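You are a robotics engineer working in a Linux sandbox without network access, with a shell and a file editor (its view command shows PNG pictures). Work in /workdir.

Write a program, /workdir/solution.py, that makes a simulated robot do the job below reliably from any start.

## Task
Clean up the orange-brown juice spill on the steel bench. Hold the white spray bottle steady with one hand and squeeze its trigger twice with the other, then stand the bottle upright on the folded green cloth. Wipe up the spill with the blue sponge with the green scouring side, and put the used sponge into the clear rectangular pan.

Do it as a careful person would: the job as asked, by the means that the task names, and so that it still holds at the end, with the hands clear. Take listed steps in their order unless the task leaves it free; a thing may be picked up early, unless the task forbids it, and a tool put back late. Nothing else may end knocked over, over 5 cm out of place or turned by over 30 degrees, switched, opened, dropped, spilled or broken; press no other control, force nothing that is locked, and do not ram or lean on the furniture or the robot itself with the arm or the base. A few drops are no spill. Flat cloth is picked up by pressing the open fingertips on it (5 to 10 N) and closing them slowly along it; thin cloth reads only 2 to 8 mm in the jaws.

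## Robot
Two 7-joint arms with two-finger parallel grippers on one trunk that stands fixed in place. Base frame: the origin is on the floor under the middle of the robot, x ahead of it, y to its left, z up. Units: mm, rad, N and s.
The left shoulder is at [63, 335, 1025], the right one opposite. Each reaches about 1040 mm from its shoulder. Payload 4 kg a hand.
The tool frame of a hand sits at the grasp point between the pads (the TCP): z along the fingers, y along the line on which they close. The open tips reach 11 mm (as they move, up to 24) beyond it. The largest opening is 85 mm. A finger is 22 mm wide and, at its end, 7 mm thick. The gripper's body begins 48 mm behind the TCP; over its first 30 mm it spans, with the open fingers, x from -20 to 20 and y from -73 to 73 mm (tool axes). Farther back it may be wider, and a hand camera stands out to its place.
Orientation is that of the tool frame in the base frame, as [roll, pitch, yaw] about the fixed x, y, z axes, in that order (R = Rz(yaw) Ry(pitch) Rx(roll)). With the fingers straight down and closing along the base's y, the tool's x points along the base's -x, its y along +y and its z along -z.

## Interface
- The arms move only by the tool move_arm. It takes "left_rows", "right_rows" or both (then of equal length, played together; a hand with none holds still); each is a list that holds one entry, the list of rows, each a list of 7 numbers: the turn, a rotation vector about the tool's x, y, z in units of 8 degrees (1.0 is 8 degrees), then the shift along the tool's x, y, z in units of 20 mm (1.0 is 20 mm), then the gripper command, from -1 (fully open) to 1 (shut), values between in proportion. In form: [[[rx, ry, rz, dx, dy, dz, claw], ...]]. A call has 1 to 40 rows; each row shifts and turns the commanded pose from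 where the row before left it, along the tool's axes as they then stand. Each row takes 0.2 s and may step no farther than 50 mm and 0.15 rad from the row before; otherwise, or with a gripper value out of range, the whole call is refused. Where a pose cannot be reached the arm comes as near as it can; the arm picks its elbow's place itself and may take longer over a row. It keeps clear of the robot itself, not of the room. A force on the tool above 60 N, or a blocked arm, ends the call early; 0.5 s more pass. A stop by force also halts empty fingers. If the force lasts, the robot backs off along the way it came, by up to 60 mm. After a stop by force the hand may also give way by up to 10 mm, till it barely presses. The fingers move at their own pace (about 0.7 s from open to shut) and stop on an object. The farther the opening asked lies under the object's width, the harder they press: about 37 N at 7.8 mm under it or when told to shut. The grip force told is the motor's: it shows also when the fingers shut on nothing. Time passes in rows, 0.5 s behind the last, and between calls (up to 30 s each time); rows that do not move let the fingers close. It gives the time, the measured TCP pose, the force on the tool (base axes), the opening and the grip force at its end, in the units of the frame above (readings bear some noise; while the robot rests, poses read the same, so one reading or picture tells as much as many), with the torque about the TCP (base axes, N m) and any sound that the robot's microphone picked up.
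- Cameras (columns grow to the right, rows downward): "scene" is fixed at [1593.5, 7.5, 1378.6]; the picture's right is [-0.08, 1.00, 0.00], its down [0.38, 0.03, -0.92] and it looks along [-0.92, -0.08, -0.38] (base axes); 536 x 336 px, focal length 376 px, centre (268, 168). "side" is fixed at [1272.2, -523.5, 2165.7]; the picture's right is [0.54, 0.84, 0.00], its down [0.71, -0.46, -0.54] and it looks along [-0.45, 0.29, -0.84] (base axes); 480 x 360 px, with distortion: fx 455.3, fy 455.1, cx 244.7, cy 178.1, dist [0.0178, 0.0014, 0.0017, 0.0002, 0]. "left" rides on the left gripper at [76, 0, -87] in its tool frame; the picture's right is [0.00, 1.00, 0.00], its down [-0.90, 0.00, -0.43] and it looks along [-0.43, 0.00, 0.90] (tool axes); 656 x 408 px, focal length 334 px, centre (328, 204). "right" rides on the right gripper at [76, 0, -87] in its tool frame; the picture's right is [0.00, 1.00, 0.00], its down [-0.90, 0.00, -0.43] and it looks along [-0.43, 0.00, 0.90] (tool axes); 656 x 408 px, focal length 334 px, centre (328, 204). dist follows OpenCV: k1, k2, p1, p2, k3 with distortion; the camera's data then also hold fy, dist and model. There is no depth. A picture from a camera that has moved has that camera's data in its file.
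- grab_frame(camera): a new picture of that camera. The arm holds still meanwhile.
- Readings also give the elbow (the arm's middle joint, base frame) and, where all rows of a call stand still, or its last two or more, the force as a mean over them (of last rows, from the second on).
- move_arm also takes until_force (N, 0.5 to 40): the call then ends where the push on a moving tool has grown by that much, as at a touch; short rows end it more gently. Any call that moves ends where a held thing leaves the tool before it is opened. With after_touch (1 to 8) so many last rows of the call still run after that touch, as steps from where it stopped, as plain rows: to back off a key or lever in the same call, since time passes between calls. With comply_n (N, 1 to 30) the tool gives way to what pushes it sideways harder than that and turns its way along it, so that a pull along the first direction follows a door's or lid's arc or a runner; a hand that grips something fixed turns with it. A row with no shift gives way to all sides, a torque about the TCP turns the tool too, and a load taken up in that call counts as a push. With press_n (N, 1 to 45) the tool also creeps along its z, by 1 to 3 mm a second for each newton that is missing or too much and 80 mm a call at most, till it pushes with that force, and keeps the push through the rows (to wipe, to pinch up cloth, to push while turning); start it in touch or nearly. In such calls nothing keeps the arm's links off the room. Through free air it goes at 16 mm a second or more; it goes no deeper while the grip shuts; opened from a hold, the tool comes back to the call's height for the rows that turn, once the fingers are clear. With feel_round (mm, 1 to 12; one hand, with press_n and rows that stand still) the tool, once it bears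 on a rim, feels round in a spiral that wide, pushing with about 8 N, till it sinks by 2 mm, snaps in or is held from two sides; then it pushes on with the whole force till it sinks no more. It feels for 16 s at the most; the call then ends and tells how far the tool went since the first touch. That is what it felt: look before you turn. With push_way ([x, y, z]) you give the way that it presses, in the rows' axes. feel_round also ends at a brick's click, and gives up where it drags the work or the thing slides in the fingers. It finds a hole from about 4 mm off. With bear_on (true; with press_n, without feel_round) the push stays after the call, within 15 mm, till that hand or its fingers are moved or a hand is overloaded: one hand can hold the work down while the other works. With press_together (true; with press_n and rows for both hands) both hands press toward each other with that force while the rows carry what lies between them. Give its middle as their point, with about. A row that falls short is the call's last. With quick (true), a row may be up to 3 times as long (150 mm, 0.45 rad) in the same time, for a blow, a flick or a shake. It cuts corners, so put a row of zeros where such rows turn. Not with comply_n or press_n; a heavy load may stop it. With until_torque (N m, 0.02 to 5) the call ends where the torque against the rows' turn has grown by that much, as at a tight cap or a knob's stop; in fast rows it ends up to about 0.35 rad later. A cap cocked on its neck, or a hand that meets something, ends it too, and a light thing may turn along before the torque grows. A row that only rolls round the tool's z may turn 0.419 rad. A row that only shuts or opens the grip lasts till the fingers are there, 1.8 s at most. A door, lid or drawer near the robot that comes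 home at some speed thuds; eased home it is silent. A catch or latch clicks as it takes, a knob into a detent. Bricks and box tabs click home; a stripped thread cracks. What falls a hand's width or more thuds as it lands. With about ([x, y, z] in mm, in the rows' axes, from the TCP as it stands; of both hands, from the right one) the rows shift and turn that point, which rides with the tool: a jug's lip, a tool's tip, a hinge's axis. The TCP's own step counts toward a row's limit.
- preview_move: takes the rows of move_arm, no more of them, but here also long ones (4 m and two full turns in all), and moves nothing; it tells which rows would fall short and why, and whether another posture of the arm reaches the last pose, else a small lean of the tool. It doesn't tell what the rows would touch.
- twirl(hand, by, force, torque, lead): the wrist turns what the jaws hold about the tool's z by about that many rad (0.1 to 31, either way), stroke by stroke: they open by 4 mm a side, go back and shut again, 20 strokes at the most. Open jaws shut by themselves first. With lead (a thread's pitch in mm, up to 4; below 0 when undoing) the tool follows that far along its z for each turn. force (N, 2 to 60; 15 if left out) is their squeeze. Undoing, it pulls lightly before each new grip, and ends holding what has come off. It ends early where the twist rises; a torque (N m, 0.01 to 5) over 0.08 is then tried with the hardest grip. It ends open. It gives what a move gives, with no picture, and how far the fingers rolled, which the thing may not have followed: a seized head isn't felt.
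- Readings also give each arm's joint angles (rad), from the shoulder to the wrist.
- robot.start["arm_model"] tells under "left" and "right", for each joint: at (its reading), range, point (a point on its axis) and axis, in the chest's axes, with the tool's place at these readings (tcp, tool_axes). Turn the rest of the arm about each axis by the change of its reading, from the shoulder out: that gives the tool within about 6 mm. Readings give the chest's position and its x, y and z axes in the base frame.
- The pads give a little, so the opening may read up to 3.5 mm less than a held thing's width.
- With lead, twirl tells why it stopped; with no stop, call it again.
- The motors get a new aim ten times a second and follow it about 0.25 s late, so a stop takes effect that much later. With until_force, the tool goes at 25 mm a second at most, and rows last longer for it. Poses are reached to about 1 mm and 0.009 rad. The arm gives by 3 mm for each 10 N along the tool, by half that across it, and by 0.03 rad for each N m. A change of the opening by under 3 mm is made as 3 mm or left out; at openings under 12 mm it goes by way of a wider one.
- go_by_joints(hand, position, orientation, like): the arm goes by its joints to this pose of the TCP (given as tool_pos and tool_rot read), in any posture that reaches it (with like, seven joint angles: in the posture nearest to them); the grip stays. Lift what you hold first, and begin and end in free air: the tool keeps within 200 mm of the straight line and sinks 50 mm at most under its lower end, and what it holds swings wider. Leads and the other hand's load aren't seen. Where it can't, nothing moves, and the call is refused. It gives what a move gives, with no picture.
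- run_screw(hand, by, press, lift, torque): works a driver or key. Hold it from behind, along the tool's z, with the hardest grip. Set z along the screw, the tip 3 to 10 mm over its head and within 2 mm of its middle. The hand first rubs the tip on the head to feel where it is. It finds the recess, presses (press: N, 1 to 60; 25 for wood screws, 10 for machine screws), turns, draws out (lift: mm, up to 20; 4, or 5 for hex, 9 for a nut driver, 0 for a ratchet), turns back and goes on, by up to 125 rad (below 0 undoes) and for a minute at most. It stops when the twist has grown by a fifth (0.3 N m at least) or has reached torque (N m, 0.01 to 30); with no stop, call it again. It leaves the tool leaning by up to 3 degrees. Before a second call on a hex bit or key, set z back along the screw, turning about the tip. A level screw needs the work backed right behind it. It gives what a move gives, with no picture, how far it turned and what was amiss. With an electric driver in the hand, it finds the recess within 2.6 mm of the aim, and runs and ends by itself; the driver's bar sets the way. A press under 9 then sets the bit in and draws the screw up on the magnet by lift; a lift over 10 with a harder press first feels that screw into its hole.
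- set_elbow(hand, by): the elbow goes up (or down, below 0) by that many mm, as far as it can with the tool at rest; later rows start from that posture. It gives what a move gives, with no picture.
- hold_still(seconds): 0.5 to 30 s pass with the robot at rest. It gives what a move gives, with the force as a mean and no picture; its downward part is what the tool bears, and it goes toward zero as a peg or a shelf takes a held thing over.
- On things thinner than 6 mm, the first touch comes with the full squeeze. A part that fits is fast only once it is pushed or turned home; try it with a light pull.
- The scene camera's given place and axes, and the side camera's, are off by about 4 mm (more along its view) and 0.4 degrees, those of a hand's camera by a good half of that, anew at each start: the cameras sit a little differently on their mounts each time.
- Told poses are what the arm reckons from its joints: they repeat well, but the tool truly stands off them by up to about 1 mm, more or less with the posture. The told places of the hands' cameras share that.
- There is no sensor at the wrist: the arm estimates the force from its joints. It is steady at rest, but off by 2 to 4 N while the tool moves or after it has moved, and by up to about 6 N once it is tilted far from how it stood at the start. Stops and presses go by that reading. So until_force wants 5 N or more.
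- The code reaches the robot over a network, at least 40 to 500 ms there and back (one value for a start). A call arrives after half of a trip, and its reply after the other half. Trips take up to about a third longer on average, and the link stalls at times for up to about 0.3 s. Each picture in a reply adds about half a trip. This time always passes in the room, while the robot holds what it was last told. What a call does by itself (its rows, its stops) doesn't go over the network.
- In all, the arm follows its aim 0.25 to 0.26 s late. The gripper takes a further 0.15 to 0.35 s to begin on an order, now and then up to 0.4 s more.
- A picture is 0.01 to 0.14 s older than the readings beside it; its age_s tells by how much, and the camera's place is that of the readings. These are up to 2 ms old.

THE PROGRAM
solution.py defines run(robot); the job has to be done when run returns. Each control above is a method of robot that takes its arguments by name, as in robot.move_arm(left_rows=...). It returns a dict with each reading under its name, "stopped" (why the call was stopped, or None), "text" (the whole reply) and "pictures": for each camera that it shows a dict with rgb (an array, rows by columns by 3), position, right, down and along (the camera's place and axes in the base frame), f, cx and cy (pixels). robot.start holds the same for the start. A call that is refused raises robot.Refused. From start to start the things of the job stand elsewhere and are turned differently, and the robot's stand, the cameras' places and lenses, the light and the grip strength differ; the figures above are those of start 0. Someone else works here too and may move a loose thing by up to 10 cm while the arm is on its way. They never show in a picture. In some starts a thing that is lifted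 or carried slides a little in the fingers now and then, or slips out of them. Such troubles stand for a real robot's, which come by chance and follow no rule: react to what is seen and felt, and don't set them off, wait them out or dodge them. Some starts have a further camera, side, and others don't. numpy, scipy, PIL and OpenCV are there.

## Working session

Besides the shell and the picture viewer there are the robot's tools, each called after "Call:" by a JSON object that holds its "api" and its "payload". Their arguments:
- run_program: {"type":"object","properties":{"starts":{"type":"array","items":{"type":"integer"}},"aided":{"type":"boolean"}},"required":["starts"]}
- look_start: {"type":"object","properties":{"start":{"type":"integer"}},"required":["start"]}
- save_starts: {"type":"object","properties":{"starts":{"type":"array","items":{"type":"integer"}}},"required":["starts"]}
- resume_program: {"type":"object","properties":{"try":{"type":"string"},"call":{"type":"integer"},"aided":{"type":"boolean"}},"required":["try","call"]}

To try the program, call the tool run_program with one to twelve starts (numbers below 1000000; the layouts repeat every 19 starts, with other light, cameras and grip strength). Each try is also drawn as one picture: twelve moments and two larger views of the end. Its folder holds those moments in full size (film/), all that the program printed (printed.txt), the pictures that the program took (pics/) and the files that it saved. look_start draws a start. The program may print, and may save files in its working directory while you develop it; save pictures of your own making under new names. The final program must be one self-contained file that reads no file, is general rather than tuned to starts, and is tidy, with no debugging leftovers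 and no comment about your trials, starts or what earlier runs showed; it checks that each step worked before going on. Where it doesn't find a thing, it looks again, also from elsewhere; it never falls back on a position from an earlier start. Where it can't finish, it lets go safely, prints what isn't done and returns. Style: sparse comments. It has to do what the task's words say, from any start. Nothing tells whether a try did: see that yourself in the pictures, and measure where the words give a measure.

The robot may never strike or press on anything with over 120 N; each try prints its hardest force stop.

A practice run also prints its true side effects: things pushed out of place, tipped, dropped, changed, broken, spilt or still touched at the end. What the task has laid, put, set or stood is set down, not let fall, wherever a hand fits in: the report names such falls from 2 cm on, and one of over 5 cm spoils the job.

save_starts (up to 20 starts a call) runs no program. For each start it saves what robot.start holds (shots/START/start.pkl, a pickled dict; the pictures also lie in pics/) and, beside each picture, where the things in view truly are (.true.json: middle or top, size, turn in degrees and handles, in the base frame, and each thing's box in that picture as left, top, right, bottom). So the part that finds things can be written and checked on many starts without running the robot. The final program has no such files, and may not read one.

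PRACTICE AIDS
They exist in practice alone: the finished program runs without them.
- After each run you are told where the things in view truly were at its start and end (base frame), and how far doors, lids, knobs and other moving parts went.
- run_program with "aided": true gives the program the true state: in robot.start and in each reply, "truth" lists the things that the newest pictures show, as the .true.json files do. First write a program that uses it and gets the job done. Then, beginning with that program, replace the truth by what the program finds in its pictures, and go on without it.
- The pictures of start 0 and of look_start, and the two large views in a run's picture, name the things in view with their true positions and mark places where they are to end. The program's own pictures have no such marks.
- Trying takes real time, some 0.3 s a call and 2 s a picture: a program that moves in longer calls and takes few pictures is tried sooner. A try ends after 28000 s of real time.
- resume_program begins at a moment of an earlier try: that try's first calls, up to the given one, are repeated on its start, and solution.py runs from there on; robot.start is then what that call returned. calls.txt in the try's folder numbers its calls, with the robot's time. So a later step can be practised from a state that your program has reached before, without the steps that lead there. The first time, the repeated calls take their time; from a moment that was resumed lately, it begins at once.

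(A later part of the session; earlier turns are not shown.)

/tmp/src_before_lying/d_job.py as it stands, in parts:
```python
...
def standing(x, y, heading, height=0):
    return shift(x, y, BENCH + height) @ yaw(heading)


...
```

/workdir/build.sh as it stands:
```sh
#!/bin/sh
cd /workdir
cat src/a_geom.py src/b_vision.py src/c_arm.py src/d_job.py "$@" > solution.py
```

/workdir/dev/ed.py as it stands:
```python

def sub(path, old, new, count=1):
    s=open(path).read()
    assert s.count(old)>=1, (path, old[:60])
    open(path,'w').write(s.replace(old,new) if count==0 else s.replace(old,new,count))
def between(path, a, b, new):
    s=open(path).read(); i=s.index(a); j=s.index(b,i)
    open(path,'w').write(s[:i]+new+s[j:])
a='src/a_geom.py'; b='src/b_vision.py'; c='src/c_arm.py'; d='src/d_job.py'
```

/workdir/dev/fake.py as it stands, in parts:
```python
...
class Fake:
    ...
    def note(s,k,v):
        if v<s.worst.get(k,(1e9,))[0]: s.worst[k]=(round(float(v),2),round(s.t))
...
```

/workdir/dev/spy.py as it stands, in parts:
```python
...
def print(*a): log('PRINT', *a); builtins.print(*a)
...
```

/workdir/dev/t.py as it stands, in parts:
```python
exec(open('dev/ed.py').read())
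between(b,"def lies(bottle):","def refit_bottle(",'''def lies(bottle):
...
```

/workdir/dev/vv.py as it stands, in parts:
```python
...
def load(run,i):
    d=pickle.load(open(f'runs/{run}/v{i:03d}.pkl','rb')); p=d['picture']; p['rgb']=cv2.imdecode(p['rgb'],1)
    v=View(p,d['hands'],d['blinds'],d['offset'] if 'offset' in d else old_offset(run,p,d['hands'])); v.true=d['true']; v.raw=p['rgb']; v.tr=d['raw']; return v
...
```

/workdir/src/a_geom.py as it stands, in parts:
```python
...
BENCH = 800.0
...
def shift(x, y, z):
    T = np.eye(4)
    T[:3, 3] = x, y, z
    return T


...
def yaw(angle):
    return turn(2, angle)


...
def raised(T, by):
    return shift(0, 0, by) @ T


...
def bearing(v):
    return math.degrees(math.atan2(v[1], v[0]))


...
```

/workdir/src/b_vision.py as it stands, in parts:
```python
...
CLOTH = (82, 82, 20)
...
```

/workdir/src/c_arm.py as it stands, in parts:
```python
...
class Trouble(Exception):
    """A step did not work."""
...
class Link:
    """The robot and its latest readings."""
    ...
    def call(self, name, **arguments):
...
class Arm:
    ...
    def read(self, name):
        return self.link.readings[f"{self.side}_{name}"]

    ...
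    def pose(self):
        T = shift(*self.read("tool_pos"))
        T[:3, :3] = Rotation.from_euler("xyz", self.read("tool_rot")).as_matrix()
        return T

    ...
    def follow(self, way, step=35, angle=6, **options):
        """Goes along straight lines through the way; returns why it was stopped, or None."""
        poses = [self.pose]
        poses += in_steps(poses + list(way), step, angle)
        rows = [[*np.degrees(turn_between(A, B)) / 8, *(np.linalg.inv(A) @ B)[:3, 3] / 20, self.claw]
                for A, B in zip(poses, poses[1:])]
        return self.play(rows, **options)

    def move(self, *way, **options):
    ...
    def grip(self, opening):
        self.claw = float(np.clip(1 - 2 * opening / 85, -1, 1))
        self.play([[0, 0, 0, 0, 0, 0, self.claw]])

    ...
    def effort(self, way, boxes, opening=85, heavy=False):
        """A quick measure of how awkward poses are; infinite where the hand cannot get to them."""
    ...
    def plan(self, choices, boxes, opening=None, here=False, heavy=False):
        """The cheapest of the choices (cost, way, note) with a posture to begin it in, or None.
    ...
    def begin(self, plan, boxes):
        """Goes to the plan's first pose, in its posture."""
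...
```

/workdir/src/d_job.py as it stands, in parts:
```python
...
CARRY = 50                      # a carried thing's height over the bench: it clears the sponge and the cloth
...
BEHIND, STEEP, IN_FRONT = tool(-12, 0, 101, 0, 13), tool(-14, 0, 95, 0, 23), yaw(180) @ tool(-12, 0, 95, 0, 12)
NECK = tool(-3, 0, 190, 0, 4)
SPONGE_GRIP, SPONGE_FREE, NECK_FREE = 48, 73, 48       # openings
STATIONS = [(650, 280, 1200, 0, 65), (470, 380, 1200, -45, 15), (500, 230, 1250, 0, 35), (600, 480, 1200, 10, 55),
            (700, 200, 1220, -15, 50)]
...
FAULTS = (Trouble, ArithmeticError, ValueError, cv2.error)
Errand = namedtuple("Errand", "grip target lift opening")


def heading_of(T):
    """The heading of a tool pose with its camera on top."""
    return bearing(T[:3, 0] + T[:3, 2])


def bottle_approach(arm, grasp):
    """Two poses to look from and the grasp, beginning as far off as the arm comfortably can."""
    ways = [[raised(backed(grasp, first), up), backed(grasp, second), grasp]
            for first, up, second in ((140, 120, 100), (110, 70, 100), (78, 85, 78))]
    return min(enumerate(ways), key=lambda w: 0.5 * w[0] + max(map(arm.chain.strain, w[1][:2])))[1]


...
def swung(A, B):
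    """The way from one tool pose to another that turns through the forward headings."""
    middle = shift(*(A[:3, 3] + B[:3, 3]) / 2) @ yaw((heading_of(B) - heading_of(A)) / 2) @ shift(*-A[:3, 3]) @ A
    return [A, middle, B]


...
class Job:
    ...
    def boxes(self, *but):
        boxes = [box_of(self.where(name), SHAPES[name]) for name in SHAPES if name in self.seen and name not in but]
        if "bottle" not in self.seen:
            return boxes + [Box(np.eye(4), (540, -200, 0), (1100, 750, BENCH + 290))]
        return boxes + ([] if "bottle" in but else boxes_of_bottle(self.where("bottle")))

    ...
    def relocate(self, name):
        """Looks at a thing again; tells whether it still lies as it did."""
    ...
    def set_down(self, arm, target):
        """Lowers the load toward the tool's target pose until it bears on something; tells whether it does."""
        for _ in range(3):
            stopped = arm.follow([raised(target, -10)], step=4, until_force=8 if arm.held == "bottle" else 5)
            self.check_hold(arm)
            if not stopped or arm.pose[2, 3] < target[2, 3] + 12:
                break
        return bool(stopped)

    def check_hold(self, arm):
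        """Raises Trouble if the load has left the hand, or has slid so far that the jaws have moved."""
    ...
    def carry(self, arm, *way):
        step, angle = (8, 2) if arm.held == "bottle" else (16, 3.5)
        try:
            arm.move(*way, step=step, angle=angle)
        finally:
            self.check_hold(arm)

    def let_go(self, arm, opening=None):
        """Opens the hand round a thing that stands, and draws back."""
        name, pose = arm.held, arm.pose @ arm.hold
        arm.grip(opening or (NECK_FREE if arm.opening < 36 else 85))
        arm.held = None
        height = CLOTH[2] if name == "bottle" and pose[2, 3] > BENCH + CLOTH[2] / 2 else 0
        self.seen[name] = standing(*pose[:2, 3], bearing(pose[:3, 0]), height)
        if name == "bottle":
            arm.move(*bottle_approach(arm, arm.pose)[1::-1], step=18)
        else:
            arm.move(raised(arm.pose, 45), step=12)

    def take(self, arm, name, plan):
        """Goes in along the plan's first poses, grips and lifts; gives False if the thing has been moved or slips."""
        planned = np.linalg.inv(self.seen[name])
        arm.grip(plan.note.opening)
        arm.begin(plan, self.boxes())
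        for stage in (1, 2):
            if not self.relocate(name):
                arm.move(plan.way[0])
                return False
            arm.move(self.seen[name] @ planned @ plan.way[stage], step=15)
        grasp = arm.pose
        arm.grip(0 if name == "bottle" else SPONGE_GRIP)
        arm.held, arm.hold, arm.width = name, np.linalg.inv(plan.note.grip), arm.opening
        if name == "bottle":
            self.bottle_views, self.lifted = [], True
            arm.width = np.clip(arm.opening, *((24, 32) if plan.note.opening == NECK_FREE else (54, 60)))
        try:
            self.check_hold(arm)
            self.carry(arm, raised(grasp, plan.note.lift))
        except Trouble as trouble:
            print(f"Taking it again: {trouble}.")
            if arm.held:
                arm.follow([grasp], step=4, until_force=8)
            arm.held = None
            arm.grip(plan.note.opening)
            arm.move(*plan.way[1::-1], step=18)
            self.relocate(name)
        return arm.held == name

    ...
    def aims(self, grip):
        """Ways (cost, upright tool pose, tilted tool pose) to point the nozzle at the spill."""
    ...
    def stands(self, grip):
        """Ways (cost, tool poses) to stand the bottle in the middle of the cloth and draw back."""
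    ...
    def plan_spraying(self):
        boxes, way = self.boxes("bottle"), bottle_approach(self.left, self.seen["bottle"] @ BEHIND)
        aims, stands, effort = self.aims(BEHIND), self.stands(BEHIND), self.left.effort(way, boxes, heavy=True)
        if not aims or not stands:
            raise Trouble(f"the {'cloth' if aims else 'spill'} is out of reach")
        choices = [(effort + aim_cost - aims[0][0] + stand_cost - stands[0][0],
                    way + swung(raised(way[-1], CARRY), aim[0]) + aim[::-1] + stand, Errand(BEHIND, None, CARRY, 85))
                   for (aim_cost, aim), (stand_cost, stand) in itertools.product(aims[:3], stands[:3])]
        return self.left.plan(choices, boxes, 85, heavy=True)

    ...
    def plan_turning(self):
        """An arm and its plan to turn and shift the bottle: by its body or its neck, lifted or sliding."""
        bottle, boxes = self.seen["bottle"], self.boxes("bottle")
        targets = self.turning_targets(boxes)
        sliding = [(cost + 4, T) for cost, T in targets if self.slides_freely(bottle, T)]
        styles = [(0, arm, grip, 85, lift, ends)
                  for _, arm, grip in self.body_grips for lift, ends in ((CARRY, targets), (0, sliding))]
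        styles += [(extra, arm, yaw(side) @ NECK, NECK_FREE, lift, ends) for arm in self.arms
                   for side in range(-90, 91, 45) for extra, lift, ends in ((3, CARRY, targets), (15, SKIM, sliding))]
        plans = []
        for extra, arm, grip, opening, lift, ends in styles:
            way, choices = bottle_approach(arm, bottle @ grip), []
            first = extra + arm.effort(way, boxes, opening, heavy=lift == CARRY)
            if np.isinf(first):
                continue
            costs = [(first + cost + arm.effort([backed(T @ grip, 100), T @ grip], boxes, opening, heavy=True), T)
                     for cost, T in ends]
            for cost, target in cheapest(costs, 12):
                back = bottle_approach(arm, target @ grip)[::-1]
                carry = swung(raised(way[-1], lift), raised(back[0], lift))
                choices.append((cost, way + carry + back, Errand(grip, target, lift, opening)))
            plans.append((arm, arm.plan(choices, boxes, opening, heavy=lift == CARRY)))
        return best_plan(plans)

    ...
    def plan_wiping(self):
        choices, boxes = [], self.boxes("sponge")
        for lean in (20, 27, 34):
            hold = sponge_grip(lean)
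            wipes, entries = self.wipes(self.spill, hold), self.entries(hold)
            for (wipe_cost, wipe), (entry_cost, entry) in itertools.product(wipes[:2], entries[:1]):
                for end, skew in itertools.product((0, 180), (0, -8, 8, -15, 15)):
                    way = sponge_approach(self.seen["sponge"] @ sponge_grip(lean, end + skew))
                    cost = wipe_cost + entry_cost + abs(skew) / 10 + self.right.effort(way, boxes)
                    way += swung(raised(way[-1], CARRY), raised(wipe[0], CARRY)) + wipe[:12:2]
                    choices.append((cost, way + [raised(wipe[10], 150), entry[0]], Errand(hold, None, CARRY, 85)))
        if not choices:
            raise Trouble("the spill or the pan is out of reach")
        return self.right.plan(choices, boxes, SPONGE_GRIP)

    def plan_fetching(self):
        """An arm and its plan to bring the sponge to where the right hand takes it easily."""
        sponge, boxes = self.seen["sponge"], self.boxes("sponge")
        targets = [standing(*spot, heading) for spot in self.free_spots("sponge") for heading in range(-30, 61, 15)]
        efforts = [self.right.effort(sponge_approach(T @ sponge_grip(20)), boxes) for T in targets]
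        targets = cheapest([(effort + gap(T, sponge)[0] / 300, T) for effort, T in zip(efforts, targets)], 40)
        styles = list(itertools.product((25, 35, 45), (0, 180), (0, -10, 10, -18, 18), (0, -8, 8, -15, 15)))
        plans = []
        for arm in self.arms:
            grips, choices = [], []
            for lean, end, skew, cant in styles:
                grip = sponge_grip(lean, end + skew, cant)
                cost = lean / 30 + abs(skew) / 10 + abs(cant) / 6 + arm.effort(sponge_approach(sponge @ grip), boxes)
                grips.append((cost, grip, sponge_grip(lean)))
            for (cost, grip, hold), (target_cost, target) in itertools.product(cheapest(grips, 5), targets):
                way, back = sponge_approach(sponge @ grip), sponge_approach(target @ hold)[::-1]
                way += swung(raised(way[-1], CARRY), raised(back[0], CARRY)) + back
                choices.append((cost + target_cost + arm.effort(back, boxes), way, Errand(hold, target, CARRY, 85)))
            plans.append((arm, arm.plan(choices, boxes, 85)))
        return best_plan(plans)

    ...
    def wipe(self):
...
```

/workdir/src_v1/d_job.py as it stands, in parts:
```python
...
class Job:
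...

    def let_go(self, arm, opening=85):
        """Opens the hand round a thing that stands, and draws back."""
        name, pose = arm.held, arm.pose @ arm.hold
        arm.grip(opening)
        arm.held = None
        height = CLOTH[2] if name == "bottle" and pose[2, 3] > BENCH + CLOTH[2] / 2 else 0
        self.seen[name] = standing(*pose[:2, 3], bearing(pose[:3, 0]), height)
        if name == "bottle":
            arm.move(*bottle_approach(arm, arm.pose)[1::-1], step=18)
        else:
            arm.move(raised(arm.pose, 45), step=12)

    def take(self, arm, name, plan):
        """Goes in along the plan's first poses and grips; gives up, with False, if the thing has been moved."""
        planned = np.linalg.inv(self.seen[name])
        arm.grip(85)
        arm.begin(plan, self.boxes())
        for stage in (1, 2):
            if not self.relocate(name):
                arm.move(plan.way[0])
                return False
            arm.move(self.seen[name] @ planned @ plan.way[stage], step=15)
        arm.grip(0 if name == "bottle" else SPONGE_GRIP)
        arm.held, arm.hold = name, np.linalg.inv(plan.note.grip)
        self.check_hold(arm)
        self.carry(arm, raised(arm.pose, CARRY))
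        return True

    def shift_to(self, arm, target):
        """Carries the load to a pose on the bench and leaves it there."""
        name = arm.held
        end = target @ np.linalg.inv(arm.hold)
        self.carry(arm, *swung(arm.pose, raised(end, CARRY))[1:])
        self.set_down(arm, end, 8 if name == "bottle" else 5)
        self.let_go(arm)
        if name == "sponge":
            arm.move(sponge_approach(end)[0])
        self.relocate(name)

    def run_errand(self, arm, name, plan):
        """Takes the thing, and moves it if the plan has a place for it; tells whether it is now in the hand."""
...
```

```bash
cd /workdir && cat > dev/x4.py <<'E'

np.set_printoptions(precision=1, suppress=True, linewidth=200)
def run(robot):
    r = robot.start
    print([l for l in r['text'].split('\n') if not l.startswith(('right', 'chest', 'left_joint', 'left_elbow'))][:12], r['stopped'])
    for t in r.get('truth') or []:
        if t['name'] == 'spray bottle': print(t['centre'], t['yaw'], t['tilt'])
    robot.grab_frame(camera='left')
E
./build.sh dev/x4.py; python3 - <<'E'
import json,glob
for n in('095_left','092_left'):
    j=json.load(open(f'/workdir/runs/033_start116/pics/{n}.json')); print(n,{k:j[k] for k in j if k in('position','along')})
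E
grep -h -B3 -A2 "left the tool\|not in the hand\|has slid" runs/0[23]*/log.txt | grep "bottle \[" | grep -v " t0\b" | cut -c1-175 | head -30
```

```text
095_left {'position': [523.3, 117.7, 1016.5], 'along': [0.7861, -0.0057, -0.6182]}
092_left {'position': [485.9, 119.7, 1145.8], 'along': [0.7806, -0.0169, -0.6247]}
  79 t165.8 mo14 l [701 210 964] F[3 1 2] w35.5 g10.2 | bottle [699 227 935] y92 t1 lev1488 row 9 (left hand): the held thing left the tool
  25 t61.3 mo6 l [703 234 967] F[-1  1  1] w85.2 g0.1 | bottle [792  78 827] y-18 t91 | sponge [646 166 816] lev1528 
  26 t63.9 mo6 l [689 161 968] F[2 2 0] w85.1 g0.0 | bottle [733   6 853] y105 t89 lev1456 
  28 t73.6 mo7 l [652 254 964] F[-2  1 -1] w0.0 g32.6 | bottle [714  89 827] y-10 t91 | sponge [763 -34 833] lev1432 
  26 t72.5 mo30 l [690  28 956] F[-4 -2  3] w45.2 g26.3 | bottle [695  29 937] y-160 t10 lev1447 row 6 (left hand): the held thing left the tool
  25 t64.0 mo7 l [704 234 967] F[0 0 1] w0.0 g26.9 | bottle [788  58 827] y-26 t91 | sponge [645 152 816] lev1556 
  23 t57.0 mo4 l [678 169 951] F[ 4  4 -2] w45.5 g14.7 | bottle [679 153 935] y96 t1 lev1403 row 4 (left hand): the held thing left the tool
  40 t85.0 mo4 l [678 168 951] F[ 5  5 -9] w49.1 g42.7 | bottle [680 156 945] y92 t3 lev1420 
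  41 t86.8 mo13 l [679 168 942] F[ 4  3 -6] w49.1 g43.0 | bottle [680 155 936] y92 t2 lev1428 row 5 (left hand): TOUCH
  60 t120.5 mo6 l [687 159 967] F[4 3 1] w85.1 g0.0 | bottle [729   7 853] y83 t89 lev1481 
  29 t77.7 mo7 l [707 177 967] F[-1  3  1] w0.0 g30.7 | bottle [707  24 853] y172 t89 lev1615 
  30 t88.3 mo6 l [706 241 966] F[-1  1  0] w85.1 g0.0 | bottle [795 127 827] y22 t91 lev1616 
  54 t159.8 mo27 l [804 103 905] F[-2 -1  0] w0.0 g34.2 | bottle [810 138 827] y27 t91 lev1670 row 7 (left hand): the held thing left the tool
  104 t304.8 mo1 l [836  62 834] F[-6  0  3] w30.7 g43.1 | bottle [819 111 827] y21 t91 
  105 t306.8 mo27 l [829  87 897] F[-3  1  0] w0.0 g28.2 | bottle [837 124 828] y33 t91 lev1704 row 6 (left hand): the held thing left the tool
  28 t84.9 mo6 l [707 239 964] F[-2 -1  2] w85.1 g0.0 | bottle [784  95 828] y14 t91 lev1623 
  29 t86.8 mo1 l [707 239 964] F[-2 -1  2] w0.0 g31.7 | bottle [782  94 827] y14 t91 lev1623 
  52 t156.6 mo27 l [785  64 896] F[-1  2 -1] w0.0 g34.7 | bottle [787  96 827] y18 t91 lev1649 row 6 (left hand): the held thing left the tool
  25 t70.5 mo6 l [704 234 967] F[0 1 0] w85.1 g0.0 | bottle [798  58 827] y-10 t91 | sponge [655 152 816] lev1531 
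  46 t133.4 mo1 l [779   7 838] F[ 0 -1  1] w31.7 g33.8 | bottle [796  57 827] y-13 t92 
  47 t137.5 mo27 l [796 107 976] F[ 0  2 -1] w0.0 g25.8 | bottle [779  55 828] y-5 t91 lev1602 row 16 (left hand): the held thing left the tool
  48 t139.5 mo1 l [796 107 976] F[ 0  2 -2] w85.1 g0.2 | bottle [781  55 828] y-5 t91 
  92 t262.2 mo4 r [743  34 943] F[-5 -1 -9] w50.8 g32.9 | bottle [753  31 943] y-18 t1 lev1712 
  93 t264.4 mo13 r [743  34 935] F[-4  0 -6] w50.8 g33.6 | bottle [753  31 935] y-18 t1 lev1715 row 6 (right hand): TOUCH
  50 t122.9 mo6 l [653 197 965] F[-1  1  2] w85.1 g0.1 | bottle [679  62 853] y21 t89 lev1465 
  24 t58.1 mo20 l [692 171 949] F[-1  2  4] w45.6 g40.4 | bottle [688 189 937] y-74 t6 | sponge [405 139  33] lev1440 heard: thud 
  50 t135.7 mo18 l [655 549 958] F[-2  2  1] w0.0 g18.8 | bottle [741 304 853] y32 t89 lev1482 
  45 t121.0 ho r [ 540   90 1029] F[ 2  0 -1] w85.1 g0.1 | bottle [674 190 827] y-173 t91 
  27 t77.2 mo32 l [702 267 961] F[ 1  2 -2] w0.0 g29.1 | bottle [732  91 853] y23 t89 lev1605 
  23 t52.6 mo7 l [722 445 944] F[-1  0 -6] w55.6 g41.5 | bottle [729 436 960] y-55 t1 lev1485 
```

Call:
{"api": "resume_program", "payload": {"try": "runs/033_start116", "call": 76, "aided": true}}

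```text
start 116: the program ran to its end; ended at 211 s after 1 calls; force stops 0; side effects: spray cleaner tipped; sponge was laid on the spill, not wiped over it; picture: runs/037_start116/film.png
truly, at the start (base frame, mm): spray bottle middle [650.0, -54.0, 935.0], turned -115.0 degrees; spray bottle trigger middle [666.0, -21.0, 1025.0], turned to -0.0 degrees (shut 0.0, open 20.0); folded cleaning cloth middle [680.0, 477.0, 810.0], turned 105.0 degrees; sponge middle [834.0, -35.0, 816.0]; returns pan middle [763.0, -458.0, 850.0], turned -180.0 degrees
truly, at the end (base frame, mm): spray bottle middle [769.0, 39.0, 829.0], turned -2.0 degrees; spray bottle trigger middle [730.0, -50.0, 822.0], turned to -0.0 degrees (shut 0.0, open 20.0); folded cleaning cloth middle [680.0, 477.0, 810.0], turned 105.0 degrees; sponge middle [825.0, -44.0, 835.0]; returns pan middle [763.0, -458.0, 850.0], turned -180.0 degrees; fresh cut baby swiss wedge middle [928.0, 291.0, 818.0], turned -80.0 degrees; fresh cut alpine reserve wedge middle [932.0, 119.0, 816.0], turned 100.0 degrees; spare price tag middle [910.0, 420.0, 801.0], turned -90.0 degrees; spare price tag middle [910.0, 540.0, 801.0], turned -90.0 degrees; date stamp middle [1030.0, 420.0, 839.0], turned -90.0 degrees; sealer switch middle [1084.0, 305.0, 866.0], turned to -22.0 degrees (shut -22.0, open 22.0); thermometer button middle [935.0, -57.0, 819.0], slid to -0.0 (shut 0.0, open 3.0); probe thermometer middle [935.0, -136.0, 809.0], turned -90.0 degrees
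truly, parts that move: spray bottle trigger turns from 0 (shut) to 20 (open) degrees: -0 at the start, -0 to -0 on the way, -0 at the end; thermometer button slides from 0 (shut) to 3 (open) mm: -0 at the start, -0 to -0 on the way, -0 at the end; printer switch turns from -22 (shut) to 22 (open) degrees: -22 at the start, -22 to -22 on the way, -22 at the end; sealer switch turns from -22 (shut) to 22 (open) degrees: -22 at the start, -22 to -22 on the way, -22 at the end
['t: 210.1', 'left_tool_pos: [699.0, 240.2, 956.8]', 'left_tool_rot: [3.138, -1.349, -1.414]', 'left_contact_force: [-2.3, -1.9, 0.0]', 'left_moment: [0.36, -0.01, 0.44]', 'left_gripper_width: 45.6', 'left_grasp_force: 0.1', "left joints allow a turn about the tool's z of: [4.538, -2.094]", 'stopped in row 40 (left hand): the held thing left the tool; the commanded pose is now the measured one'] stopped in row 40 (left hand): the held thing left the tool; the commanded pose is now the measured one
[737.0, 40.0, 867.0] 74.0 83
```

```bash
cd /workdir && cat > dev/x5.py <<'E'

np.set_printoptions(precision=1, suppress=True, linewidth=200)
ASK = 0
def run(robot):
    link = Link.__new__(Link); link.robot = robot; link.readings = dict(robot.start)
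    arm = Arm.__new__(Arm); arm.link, arm.side, arm.claw = link, 'left', 1 - 2 * ASK / 85
    def rep(tag):
        r = link.readings; o = ''
        for t in r.get('truth') or []:
            if t['name'] == 'spray bottle': o = f"bottle {t['centre']} y{t['yaw']} t{t['tilt']}"
        print(tag, r['t'], arm.pose[:3, 3], round(heading_of(arm.pose)), np.array(arm.read('contact_force')), arm.opening, arm.read('grasp_force'), o, (r['stopped'] or '')[:60])
    rep('start')
    E = shift(699.0, 240.2, 956.8); E[:3, :3] = Rotation.from_euler('xyz', [3.138, -1.349, -1.414]).as_matrix()
    arm.follow([E], step=8, angle=2); rep('carried')
    link.call('hold_still', seconds=1.5); link.call('grab_frame', camera='right'); rep('rest')
E
./build.sh dev/x5.py
```

```text
(no output)
```

Call:
{"api": "resume_program", "payload": {"try": "runs/033_start116", "call": 75, "aided": true}}

```text
start 116: the program ran to its end; ended at 214 s after 3 calls; force stops 0; side effects: spray cleaner tipped; sponge was laid on the spill, not wiped over it; picture: runs/038_start116/film.png
truly, at the start (base frame, mm): spray bottle middle [650.0, -54.0, 935.0], turned -115.0 degrees; spray bottle trigger middle [666.0, -21.0, 1025.0], turned to -0.0 degrees (shut 0.0, open 20.0); folded cleaning cloth middle [680.0, 477.0, 810.0], turned 105.0 degrees; sponge middle [834.0, -35.0, 816.0]; returns pan middle [763.0, -458.0, 850.0], turned -180.0 degrees
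truly, at the end (base frame, mm): spray bottle middle [871.0, 97.0, 827.0], turned 40.0 degrees; spray bottle trigger middle [901.0, 4.0, 825.0], turned to -0.0 degrees (shut 0.0, open 20.0); folded cleaning cloth middle [680.0, 477.0, 810.0], turned 105.0 degrees; sponge middle [818.0, -153.0, 816.0]; returns pan middle [763.0, -458.0, 850.0], turned -180.0 degrees; fresh cut baby swiss wedge middle [928.0, 291.0, 818.0], turned -80.0 degrees; fresh cut alpine reserve wedge middle [944.0, 123.0, 816.0], turned 96.0 degrees; spare price tag middle [910.0, 420.0, 801.0], turned -90.0 degrees; spare price tag middle [910.0, 540.0, 801.0], turned -90.0 degrees; date stamp middle [1030.0, 420.0, 839.0], turned -90.0 degrees; sealer switch middle [1084.0, 305.0, 866.0], turned to -22.0 degrees (shut -22.0, open 22.0); thermometer button middle [935.0, -57.0, 819.0], slid to -0.0 (shut 0.0, open 3.0); probe thermometer middle [935.0, -136.0, 809.0], turned -90.0 degrees
truly, parts that move: spray bottle trigger turns from 0 (shut) to 20 (open) degrees: -0 at the start, -0 to -0 on the way, -0 at the end; thermometer button slides from 0 (shut) to 3 (open) mm: -0 at the start, -0 to -0 on the way, -0 at the end; printer switch turns from -22 (shut) to 22 (open) degrees: -22 at the start, -22 to -22 on the way, -22 at the end; sealer switch turns from -22 (shut) to 22 (open) degrees: -22 at the start, -22 to -22 on the way, -22 at the end
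start 200.9 [687.3 116.9 951.1] -2 [-1.5 -0.4 -7.4] 56.0 41.2 bottle [702.0, 114.0, 985.0] y178.0 t0 
carried 210.3 [699.1 240.5 957.1] -81 [-2.2 -0.7  0. ] 31.1 1.9 bottle [873.0, 103.0, 837.0] y42.0 t87 stopped in row 40 (left hand): the held thing left the tool;
rest 212.7 [698.9 240.3 957.1] -81 [-2.7 -1.3 -0.5] 0.0 23.4 bottle [871.0, 97.0, 827.0] y40.0 t91
```

```bash
cd /workdir && sed -i 's/^ASK = 0/ASK = 50/' dev/x5.py && ./build.sh dev/x5.py
```

```text
(no output)
```

Call:
{"api": "resume_program", "payload": {"try": "runs/033_start116", "call": 75, "aided": true}}

```text
start 116: the program ran to its end; ended at 214 s after 3 calls; force stops 0; side effects: spray cleaner is still touched; sponge was laid on the spill, not wiped over it; picture: runs/039_start116/film.png
truly, at the start (base frame, mm): spray bottle middle [650.0, -54.0, 935.0], turned -115.0 degrees; spray bottle trigger middle [666.0, -21.0, 1025.0], turned to -0.0 degrees (shut 0.0, open 20.0); folded cleaning cloth middle [680.0, 477.0, 810.0], turned 105.0 degrees; sponge middle [834.0, -35.0, 816.0]; returns pan middle [763.0, -458.0, 850.0], turned -180.0 degrees
truly, at the end (base frame, mm): spray bottle middle [702.0, 226.0, 991.0], turned 100.0 degrees; spray bottle trigger middle [707.0, 191.0, 1081.0], turned to -0.0 degrees (shut 0.0, open 20.0); folded cleaning cloth middle [680.0, 477.0, 810.0], turned 105.0 degrees; sponge middle [834.0, -35.0, 816.0]; returns pan middle [763.0, -458.0, 850.0], turned -180.0 degrees; fresh cut baby swiss wedge middle [928.0, 291.0, 818.0], turned -80.0 degrees; fresh cut alpine reserve wedge middle [932.0, 119.0, 816.0], turned 100.0 degrees; spare price tag middle [910.0, 420.0, 801.0], turned -90.0 degrees; spare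 price tag middle [910.0, 540.0, 801.0], turned -90.0 degrees; date stamp middle [1030.0, 420.0, 839.0], turned -90.0 degrees; sealer switch middle [1084.0, 305.0, 866.0], turned to -22.0 degrees (shut -22.0, open 22.0); thermometer button middle [935.0, -57.0, 819.0], slid to -0.0 (shut 0.0, open 3.0); probe thermometer middle [935.0, -136.0, 809.0], turned -90.0 degrees
truly, parts that move: spray bottle trigger turns from 0 (shut) to 20 (open) degrees: -0 at the start, -0 to -0 on the way, -0 at the end; thermometer button slides from 0 (shut) to 3 (open) mm: -0 at the start, -0 to -0 on the way, -0 at the end; sealer switch turns from -22 (shut) to 22 (open) degrees: -22 at the start, -22 to -22 on the way, -22 at the end
start 200.9 [687.3 116.9 951.1] -2 [-1.5 -0.4 -7.4] 56.0 41.2 bottle [702.0, 114.0, 985.0] y178.0 t0 
carried 210.2 [699.  240.5 956.1] -81 [-2.9 -1.8 -8.4] 56.0 41.6 bottle [702.0, 226.0, 990.0] y100.0 t1 
rest 212.7 [699.  240.5 956.3] -81 [-3.  -1.9 -8.3] 56.0 42.3 bottle [702.0, 226.0, 991.0] y100.0 t1
```

```bash
cd /workdir && python3 - <<'E'
s=open('dev/x5.py').read()
s=s.replace("    rep('start')\n","    rep('start'); P = arm.pose; arm.grip(ASK); rep('gripped'); arm.follow([raised(P, 50)], step=8, angle=2); rep('lifted')\n")
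open('dev/x6.py','w').write(s)
E
./build.sh dev/x6.py
```

```text
(no output)
```

Call:
{"api": "resume_program", "payload": {"try": "runs/033_start116", "call": 73, "aided": true}}

```text
start 116: the program ran to its end; ended at 214 s after 5 calls; force stops 0; side effects: sponge was laid on the spill, not wiped over it; picture: runs/040_start116/film.png
truly, at the start (base frame, mm): spray bottle middle [650.0, -54.0, 935.0], turned -115.0 degrees; spray bottle trigger middle [666.0, -21.0, 1025.0], turned to -0.0 degrees (shut 0.0, open 20.0); folded cleaning cloth middle [680.0, 477.0, 810.0], turned 105.0 degrees; sponge middle [834.0, -35.0, 816.0]; returns pan middle [763.0, -458.0, 850.0], turned -180.0 degrees
truly, at the end (base frame, mm): spray bottle middle [701.0, 226.0, 935.0], turned 102.0 degrees; spray bottle trigger middle [708.0, 190.0, 1025.0], turned to -0.0 degrees (shut 0.0, open 20.0); folded cleaning cloth middle [680.0, 477.0, 810.0], turned 105.0 degrees; sponge middle [834.0, -35.0, 816.0]; returns pan middle [763.0, -458.0, 850.0], turned -180.0 degrees; fresh cut baby swiss wedge middle [928.0, 291.0, 818.0], turned -80.0 degrees; fresh cut alpine reserve wedge middle [932.0, 119.0, 816.0], turned 100.0 degrees; spare price tag middle [910.0, 420.0, 801.0], turned -90.0 degrees; spare price tag middle [910.0, 540.0, 801.0], turned -90.0 degrees; date stamp middle [1030.0, 420.0, 839.0], turned -90.0 degrees; sealer switch middle [1084.0, 305.0, 866.0], turned to -22.0 degrees (shut -22.0, open 22.0); thermometer button middle [935.0, -57.0, 819.0], slid to -0.0 (shut 0.0, open 3.0); probe thermometer middle [935.0, -136.0, 809.0], turned -90.0 degrees
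truly, parts that move: spray bottle trigger turns from 0 (shut) to 20 (open) degrees: -0 at the start, -0 to -0 on the way, -0 at the end; thermometer button slides from 0 (shut) to 3 (open) mm: -0 at the start, -0 to -0 on the way, -0 at the end; printer switch turns from -22 (shut) to 22 (open) degrees: -22 at the start, -22 to -22 on the way, -22 at the end; sealer switch turns from -22 (shut) to 22 (open) degrees: -22 at the start, -22 to -22 on the way, -22 at the end
start 196.2 [687.  117.4 901.3] -2 [-1.7  1.1  0. ] 85.1 0.1 bottle [702.0, 116.0, 935.0] y179.0 t0 
gripped 198.4 [687.1 117.8 901.4] -2 [-0.9  3.5  1.2] 56.0 33.0 bottle [702.0, 115.0, 935.0] y178.0 t0 
lifted 200.8 [687.3 117.1 950.4] -2 [-1.9  0.9 -7.6] 56.0 32.9 bottle [702.0, 115.0, 984.0] y178.0 t0 
carried 210.2 [698.8 240.3 957.4] -81 [-2.6 -2.1 -1. ] 50.7 0.0 bottle [701.0, 226.0, 935.0] y102.0 t0 stopped in row 40 (left hand): the held thing left the tool;
rest 212.7 [698.8 240.3 957.3] -81 [-2.6 -2.1 -0.9] 50.7 0.2 bottle [701.0, 226.0, 935.0] y102.0 t0
```

```bash
cd /workdir && cp -r src /tmp/src_032 && python3 - <<'E'
exec(open('dev/ed.py').read())
sub(d,'''SPONGE_GRIP, SPONGE_FREE, NECK_FREE = 48, 73, 48       # openings
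''','''SPONGE_GRIP, SPONGE_FREE = 48, 73       # openings
NECK_LOOSE, NECK_FREE = 44, 48

# The openings to come in and to grip with, and the widths of a good hold.
# Jaws told to shut on the bottle's body would shoot it out by its tapered shoulder if it slid.
Jaws = namedtuple("Jaws", "free shut widths")
ON_BODY, ON_NECK, ON_SPONGE = Jaws(85, 48, (54, 60)), Jaws(NECK_FREE, 0, (24, 32)), Jaws(85, SPONGE_GRIP, (0, 85))
Errand = namedtuple("Errand", "grip target lift jaws")

''')
sub(d,'Errand = namedtuple("Errand", "grip target lift opening")\n','')
between(d,'    def let_go(self','        try:\n            self.check_hold(arm)\n            self.carry(arm, raised(grasp',
'''    def let_go(self, arm, opening=85):
        """Opens the hand round a thing that stands, and draws back."""
        name, pose, arm.held = arm.held, arm.pose @ arm.hold, None
        height = CLOTH[2] if name == "bottle" and pose[2, 3] > BENCH + CLOTH[2] / 2 else 0
        self.seen[name] = standing(*pose[:2, 3], bearing(pose[:3, 0]), height)
        if name == "sponge":
            arm.grip(opening)
            arm.move(raised(arm.pose, 45), step=12)
        elif arm.opening < 36:
            self.leave_neck(arm)
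        else:
            arm.grip(opening)
            arm.move(*bottle_approach(arm, arm.pose)[1::-1], step=18)

    def leave_neck(self, arm):
        """Draws the fingers out level, under the trigger, and feels that the bottle has not come along."""
        far, near, grasp = bottle_approach(arm, arm.pose)
        for level in self.seen["bottle"][2, 3] + (185, 181):
            arm.grip(NECK_LOOSE)
            arm.move(*(raised(T, level - T[2, 3]) for T in (grasp, near)), step=10)
            arm.grip(0)
            if arm.opening < 20:
                arm.move(far, step=18)
                return
            arm.move(grasp, step=8)
        raise Trouble("the bottle clings to the fingers")

    def take(self, arm, name, plan):
        """Goes in along the plan's first poses, grips and lifts; gives False if the thing has been moved or slips."""
        planned, jaws = np.linalg.inv(self.seen[name]), plan.note.jaws
        arm.grip(jaws.free)
        arm.begin(plan, self.boxes())
        for stage in (1, 2):
            if not self.relocate(name):
                arm.move(plan.way[0])
                return False
            arm.move(self.seen[name] @ planned @ plan.way[stage], step=15)
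        grasp = arm.pose
        arm.grip(jaws.shut)
        arm.held, arm.hold, arm.width = name, np.linalg.inv(plan.note.grip), np.clip(arm.opening, *jaws.widths)
        if name == "bottle":
            self.bottle_views, self.lifted = [], True
''')
sub(d,'            arm.grip(plan.note.opening)\n','            arm.grip(jaws.free)\n')
sub(d,'self.seen["bottle"][2, 3] + (185, 181)','self.seen["bottle"][2, 3] + np.array([185, 181])')
sub(d,'Errand(BEHIND, None, CARRY, 85)','Errand(BEHIND, None, CARRY, ON_BODY)')
sub(d,'Errand(hold, None, CARRY, 85)','Errand(hold, None, CARRY, ON_SPONGE)')
sub(d,'''                choices.append((cost + target_cost + arm.effort(back, boxes), way, Errand(hold, target, CARRY, 85)))
''','''                cost += target_cost + arm.effort(back, boxes)
                choices.append((cost, way, Errand(hold, target, CARRY, ON_SPONGE)))
''')
sub(d,'(0, arm, grip, 85, lift, ends)','(0, arm, grip, ON_BODY, lift, ends)')
sub(d,'yaw(side) @ NECK, NECK_FREE, lift','yaw(side) @ NECK, ON_NECK, lift')
sub(d,'for extra, arm, grip, opening, lift, ends in styles','for extra, arm, grip, jaws, lift, ends in styles')
sub(d,'boxes, opening, heavy','boxes, jaws.free, heavy',0)
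sub(d,'Errand(grip, target, lift, opening)','Errand(grip, target, lift, jaws)')
E
awk 'length>120 {print FILENAME":"FNR": "$0}' src/*.py; grep -n "opening" src/d_job.py | cut -c1-140
sed -i 's/^ASK = 50/ASK = 48/' dev/x6.py; ./build.sh dev/x6.py
```

```text
src/d_job.py:393:                     way + swung(raised(way[-1], CARRY), aim[0]) + aim[::-1] + stand, Errand(BEHIND, None, CARRY, ON_BODY))
src/d_job.py:612:                     choices.append((cost, way + [raised(wipe[10], 150), entry[0]], Errand(hold, None, CARRY, ON_SPONGE)))
11:SPONGE_GRIP, SPONGE_FREE = 48, 73       # openings
14:# The openings to come in and to grip with, and the widths of a good hold.
90:        self.offsets = {arm: camera_offset(View(robot.start["pictures"][arm.side]), arm.pose, arm.opening)
160:                if arm.opening > 5:
238:        if slipped or abs(arm.opening - arm.width) > give or arm.read("grasp_force") < 1.5:
240:        moved = abs(arm.opening - arm.width) > give
241:        if arm.opening < 20 or arm.read("grasp_force") < 1.5:
245:            arm.width = arm.opening
285:    def let_go(self, arm, opening=85):
291:            arm.grip(opening)
293:        elif arm.opening < 36:
296:            arm.grip(opening)
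306:            if arm.opening < 20:
324:        arm.held, arm.hold, arm.width = name, np.linalg.inv(plan.note.grip), np.clip(arm.opening, *jaws.widths)
463:            arm.held, arm.hold, arm.width = "bottle", np.linalg.inv(arm.pose) @ self.seen["bottle"], arm.opening
488:        full = "click" in self.link.readings["text"] or (40 < arm.opening < 48 and arm.read("grasp_force") > 10)
706:        for opening in (SPONGE_FREE, 79, 85):
710:            self.let_go(arm, opening)
715:            arm.held, arm.width = "sponge", arm.opening
```

Call:
{"api": "resume_program", "payload": {"try": "runs/033_start116", "call": 73, "aided": true}}

```text
start 116: the program ran to its end; ended at 214 s after 5 calls; force stops 0; side effects: spray cleaner is still touched; sponge was laid on the spill, not wiped over it; picture: runs/041_start116/film.png
truly, at the start (base frame, mm): spray bottle middle [650.0, -54.0, 935.0], turned -115.0 degrees; spray bottle trigger middle [666.0, -21.0, 1025.0], turned to -0.0 degrees (shut 0.0, open 20.0); folded cleaning cloth middle [680.0, 477.0, 810.0], turned 105.0 degrees; sponge middle [834.0, -35.0, 816.0]; returns pan middle [763.0, -458.0, 850.0], turned -180.0 degrees
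truly, at the end (base frame, mm): spray bottle middle [702.0, 226.0, 962.0], turned 100.0 degrees; spray bottle trigger middle [708.0, 192.0, 1053.0], turned to -0.0 degrees (shut 0.0, open 20.0); folded cleaning cloth middle [680.0, 477.0, 810.0], turned 105.0 degrees; sponge middle [834.0, -35.0, 816.0]; returns pan middle [763.0, -458.0, 850.0], turned -180.0 degrees; fresh cut baby swiss wedge middle [928.0, 291.0, 818.0], turned -80.0 degrees; fresh cut alpine reserve wedge middle [932.0, 119.0, 816.0], turned 100.0 degrees; spare price tag middle [910.0, 420.0, 801.0], turned -90.0 degrees; date stamp middle [1030.0, 420.0, 839.0], turned -90.0 degrees; spare price tag middle [910.0, 540.0, 801.0], turned -90.0 degrees; sealer switch middle [1084.0, 305.0, 866.0], turned to -22.0 degrees (shut -22.0, open 22.0); thermometer button middle [935.0, -57.0, 819.0], slid to -0.0 (shut 0.0, open 3.0); probe thermometer middle [935.0, -136.0, 809.0], turned -90.0 degrees
truly, parts that move: spray bottle trigger turns from 0 (shut) to 20 (open) degrees: -0 at the start, -0 to -0 on the way, -0 at the end; thermometer button slides from 0 (shut) to 3 (open) mm: -0 at the start, -0 to -0 on the way, -0 at the end; sealer switch turns from -22 (shut) to 22 (open) degrees: -22 at the start, -22 to -22 on the way, -22 at the end
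start 196.2 [687.  117.4 901.3] -2 [-1.7  1.1  0. ] 85.1 0.1 bottle [702.0, 116.0, 935.0] y179.0 t0 
gripped 198.4 [687.  117.8 901.5] -2 [-1.   3.1  0.5] 56.0 41.4 bottle [702.0, 115.0, 935.0] y178.0 t0 
lifted 201.3 [686.8 117.1 950.5] -2 [-1.8  1.  -8.2] 52.1 20.7 bottle [701.0, 115.0, 955.0] y178.0 t1 
carried 211.0 [699.2 240.1 957.5] -81 [-1.4 -1.5 -8.5] 52.1 20.5 bottle [702.0, 226.0, 962.0] y99.0 t1 
rest 213.5 [699.2 240.1 957.3] -81 [-1.4 -1.6 -8.5] 52.1 20.4 bottle [702.0, 226.0, 962.0] y100.0 t1
```

```bash
cd /workdir && python3 - <<'E'
exec(open('dev/ed.py').read())
sub(d,'''        choices = [(effort + aim_cost - aims[0][0] + stand_cost - stands[0][0],
                    way + swung(raised(way[-1], CARRY), aim[0]) + aim[::-1] + stand, Errand(BEHIND, None, CARRY, ON_BODY))
''','''        errand = Errand(BEHIND, None, CARRY, ON_BODY)
        choices = [(effort + aim_cost - aims[0][0] + stand_cost - stands[0][0],
                    way + swung(raised(way[-1], CARRY), aim[0]) + aim[::-1] + stand, errand)
''')
sub(d,'''                    choices.append((cost, way + [raised(wipe[10], 150), entry[0]], Errand(hold, None, CARRY, ON_SPONGE)))
''','''                    way += [raised(wipe[10], 150), entry[0]]
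                    choices.append((cost, way, Errand(hold, None, CARRY, ON_SPONGE)))
''')
E
cat > dev/x7.py <<'E'

import types
np.set_printoptions(precision=1, suppress=True, linewidth=200)
def run(robot):
    link = Link.__new__(Link); link.robot = robot; link.readings = dict(robot.start)
    arm = Arm.__new__(Arm); arm.link, arm.side, arm.claw = link, 'left', 1.0
    arm.chain = types.SimpleNamespace(strain=lambda T: 0)
    _call = link.call
    def call(name, **k):
        r = _call(name, **k); o = ''
        for t in r.get('truth') or []:
            if t['name'] == 'spray bottle': o = f"bottle {t['centre']} y{t['yaw']} t{t['tilt']}"
        print(r['t'], arm.pose[:3, 3], np.array(arm.read('contact_force')), arm.opening, o, (r['stopped'] or '')[:60]); return r
    link.call = call
    job = Job.__new__(Job); job.link = link; job.seen = {}
    arm.held, arm.hold = 'bottle', np.linalg.inv(arm.pose) @ standing(758, 172, 197)
    job.let_go(arm)
E
./build.sh dev/x7.py
```

```text
(no output)
```

Call:
{"api": "resume_program", "payload": {"try": "runs/033_start116", "call": 109, "aided": true}}

```text
start 116: the program ran to its end; ended at 319 s after 4 calls; force stops 0; side effects: sponge was laid on the spill, not wiped over it; picture: runs/042_start116/film.png
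truly, at the start (base frame, mm): spray bottle middle [650.0, -54.0, 935.0], turned -115.0 degrees; spray bottle trigger middle [666.0, -21.0, 1025.0], turned to -0.0 degrees (shut 0.0, open 20.0); folded cleaning cloth middle [680.0, 477.0, 810.0], turned 105.0 degrees; sponge middle [834.0, -35.0, 816.0]; returns pan middle [763.0, -458.0, 850.0], turned -180.0 degrees
truly, at the end (base frame, mm): spray bottle middle [753.0, 173.0, 935.0], turned 24.0 degrees; spray bottle trigger middle [720.0, 158.0, 1025.0], turned to -0.0 degrees (shut 0.0, open 20.0); folded cleaning cloth middle [680.0, 477.0, 810.0], turned 105.0 degrees; sponge middle [799.0, -55.0, 816.0]; returns pan middle [763.0, -458.0, 850.0], turned -180.0 degrees; fresh cut baby swiss wedge middle [928.0, 291.0, 818.0], turned -80.0 degrees
truly, parts that move: spray bottle trigger turns from 0 (shut) to 20 (open) degrees: -0 at the start, -0 to -0 on the way, -0 at the end; thermometer button slides from 0 (shut) to 3 (open) mm: -0 at the start, -0 to -0 on the way, -0 at the end; sealer switch turns from -22 (shut) to 22 (open) degrees: -22 at the start, -22 to -22 on the way, -22 at the end; printer switch turns from -22 (shut) to 22 (open) degrees: -22 at the start, -22 to -22 on the way, -22 at the end
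311.4 [747.8 184.4 989.6] [-1.2 -0.1 -0.1] 44.5 bottle [753.0, 173.0, 935.0] y24.0 t0 
314.6 [669.8 245.8 985.8] [-1.5 -0.8 -0.8] 44.5 bottle [753.0, 173.0, 935.0] y24.0 t0 
316.4 [670.2 245.8 985.3] [-1.7 -0.4  0.8] 0.0 bottle [753.0, 173.0, 935.0] y24.0 t0 
319.1 [ 640.4  272.1 1131.8] [-1.1 -0.8 -2.8] 0.0 bottle [753.0, 173.0, 935.0] y24.0 t0
```

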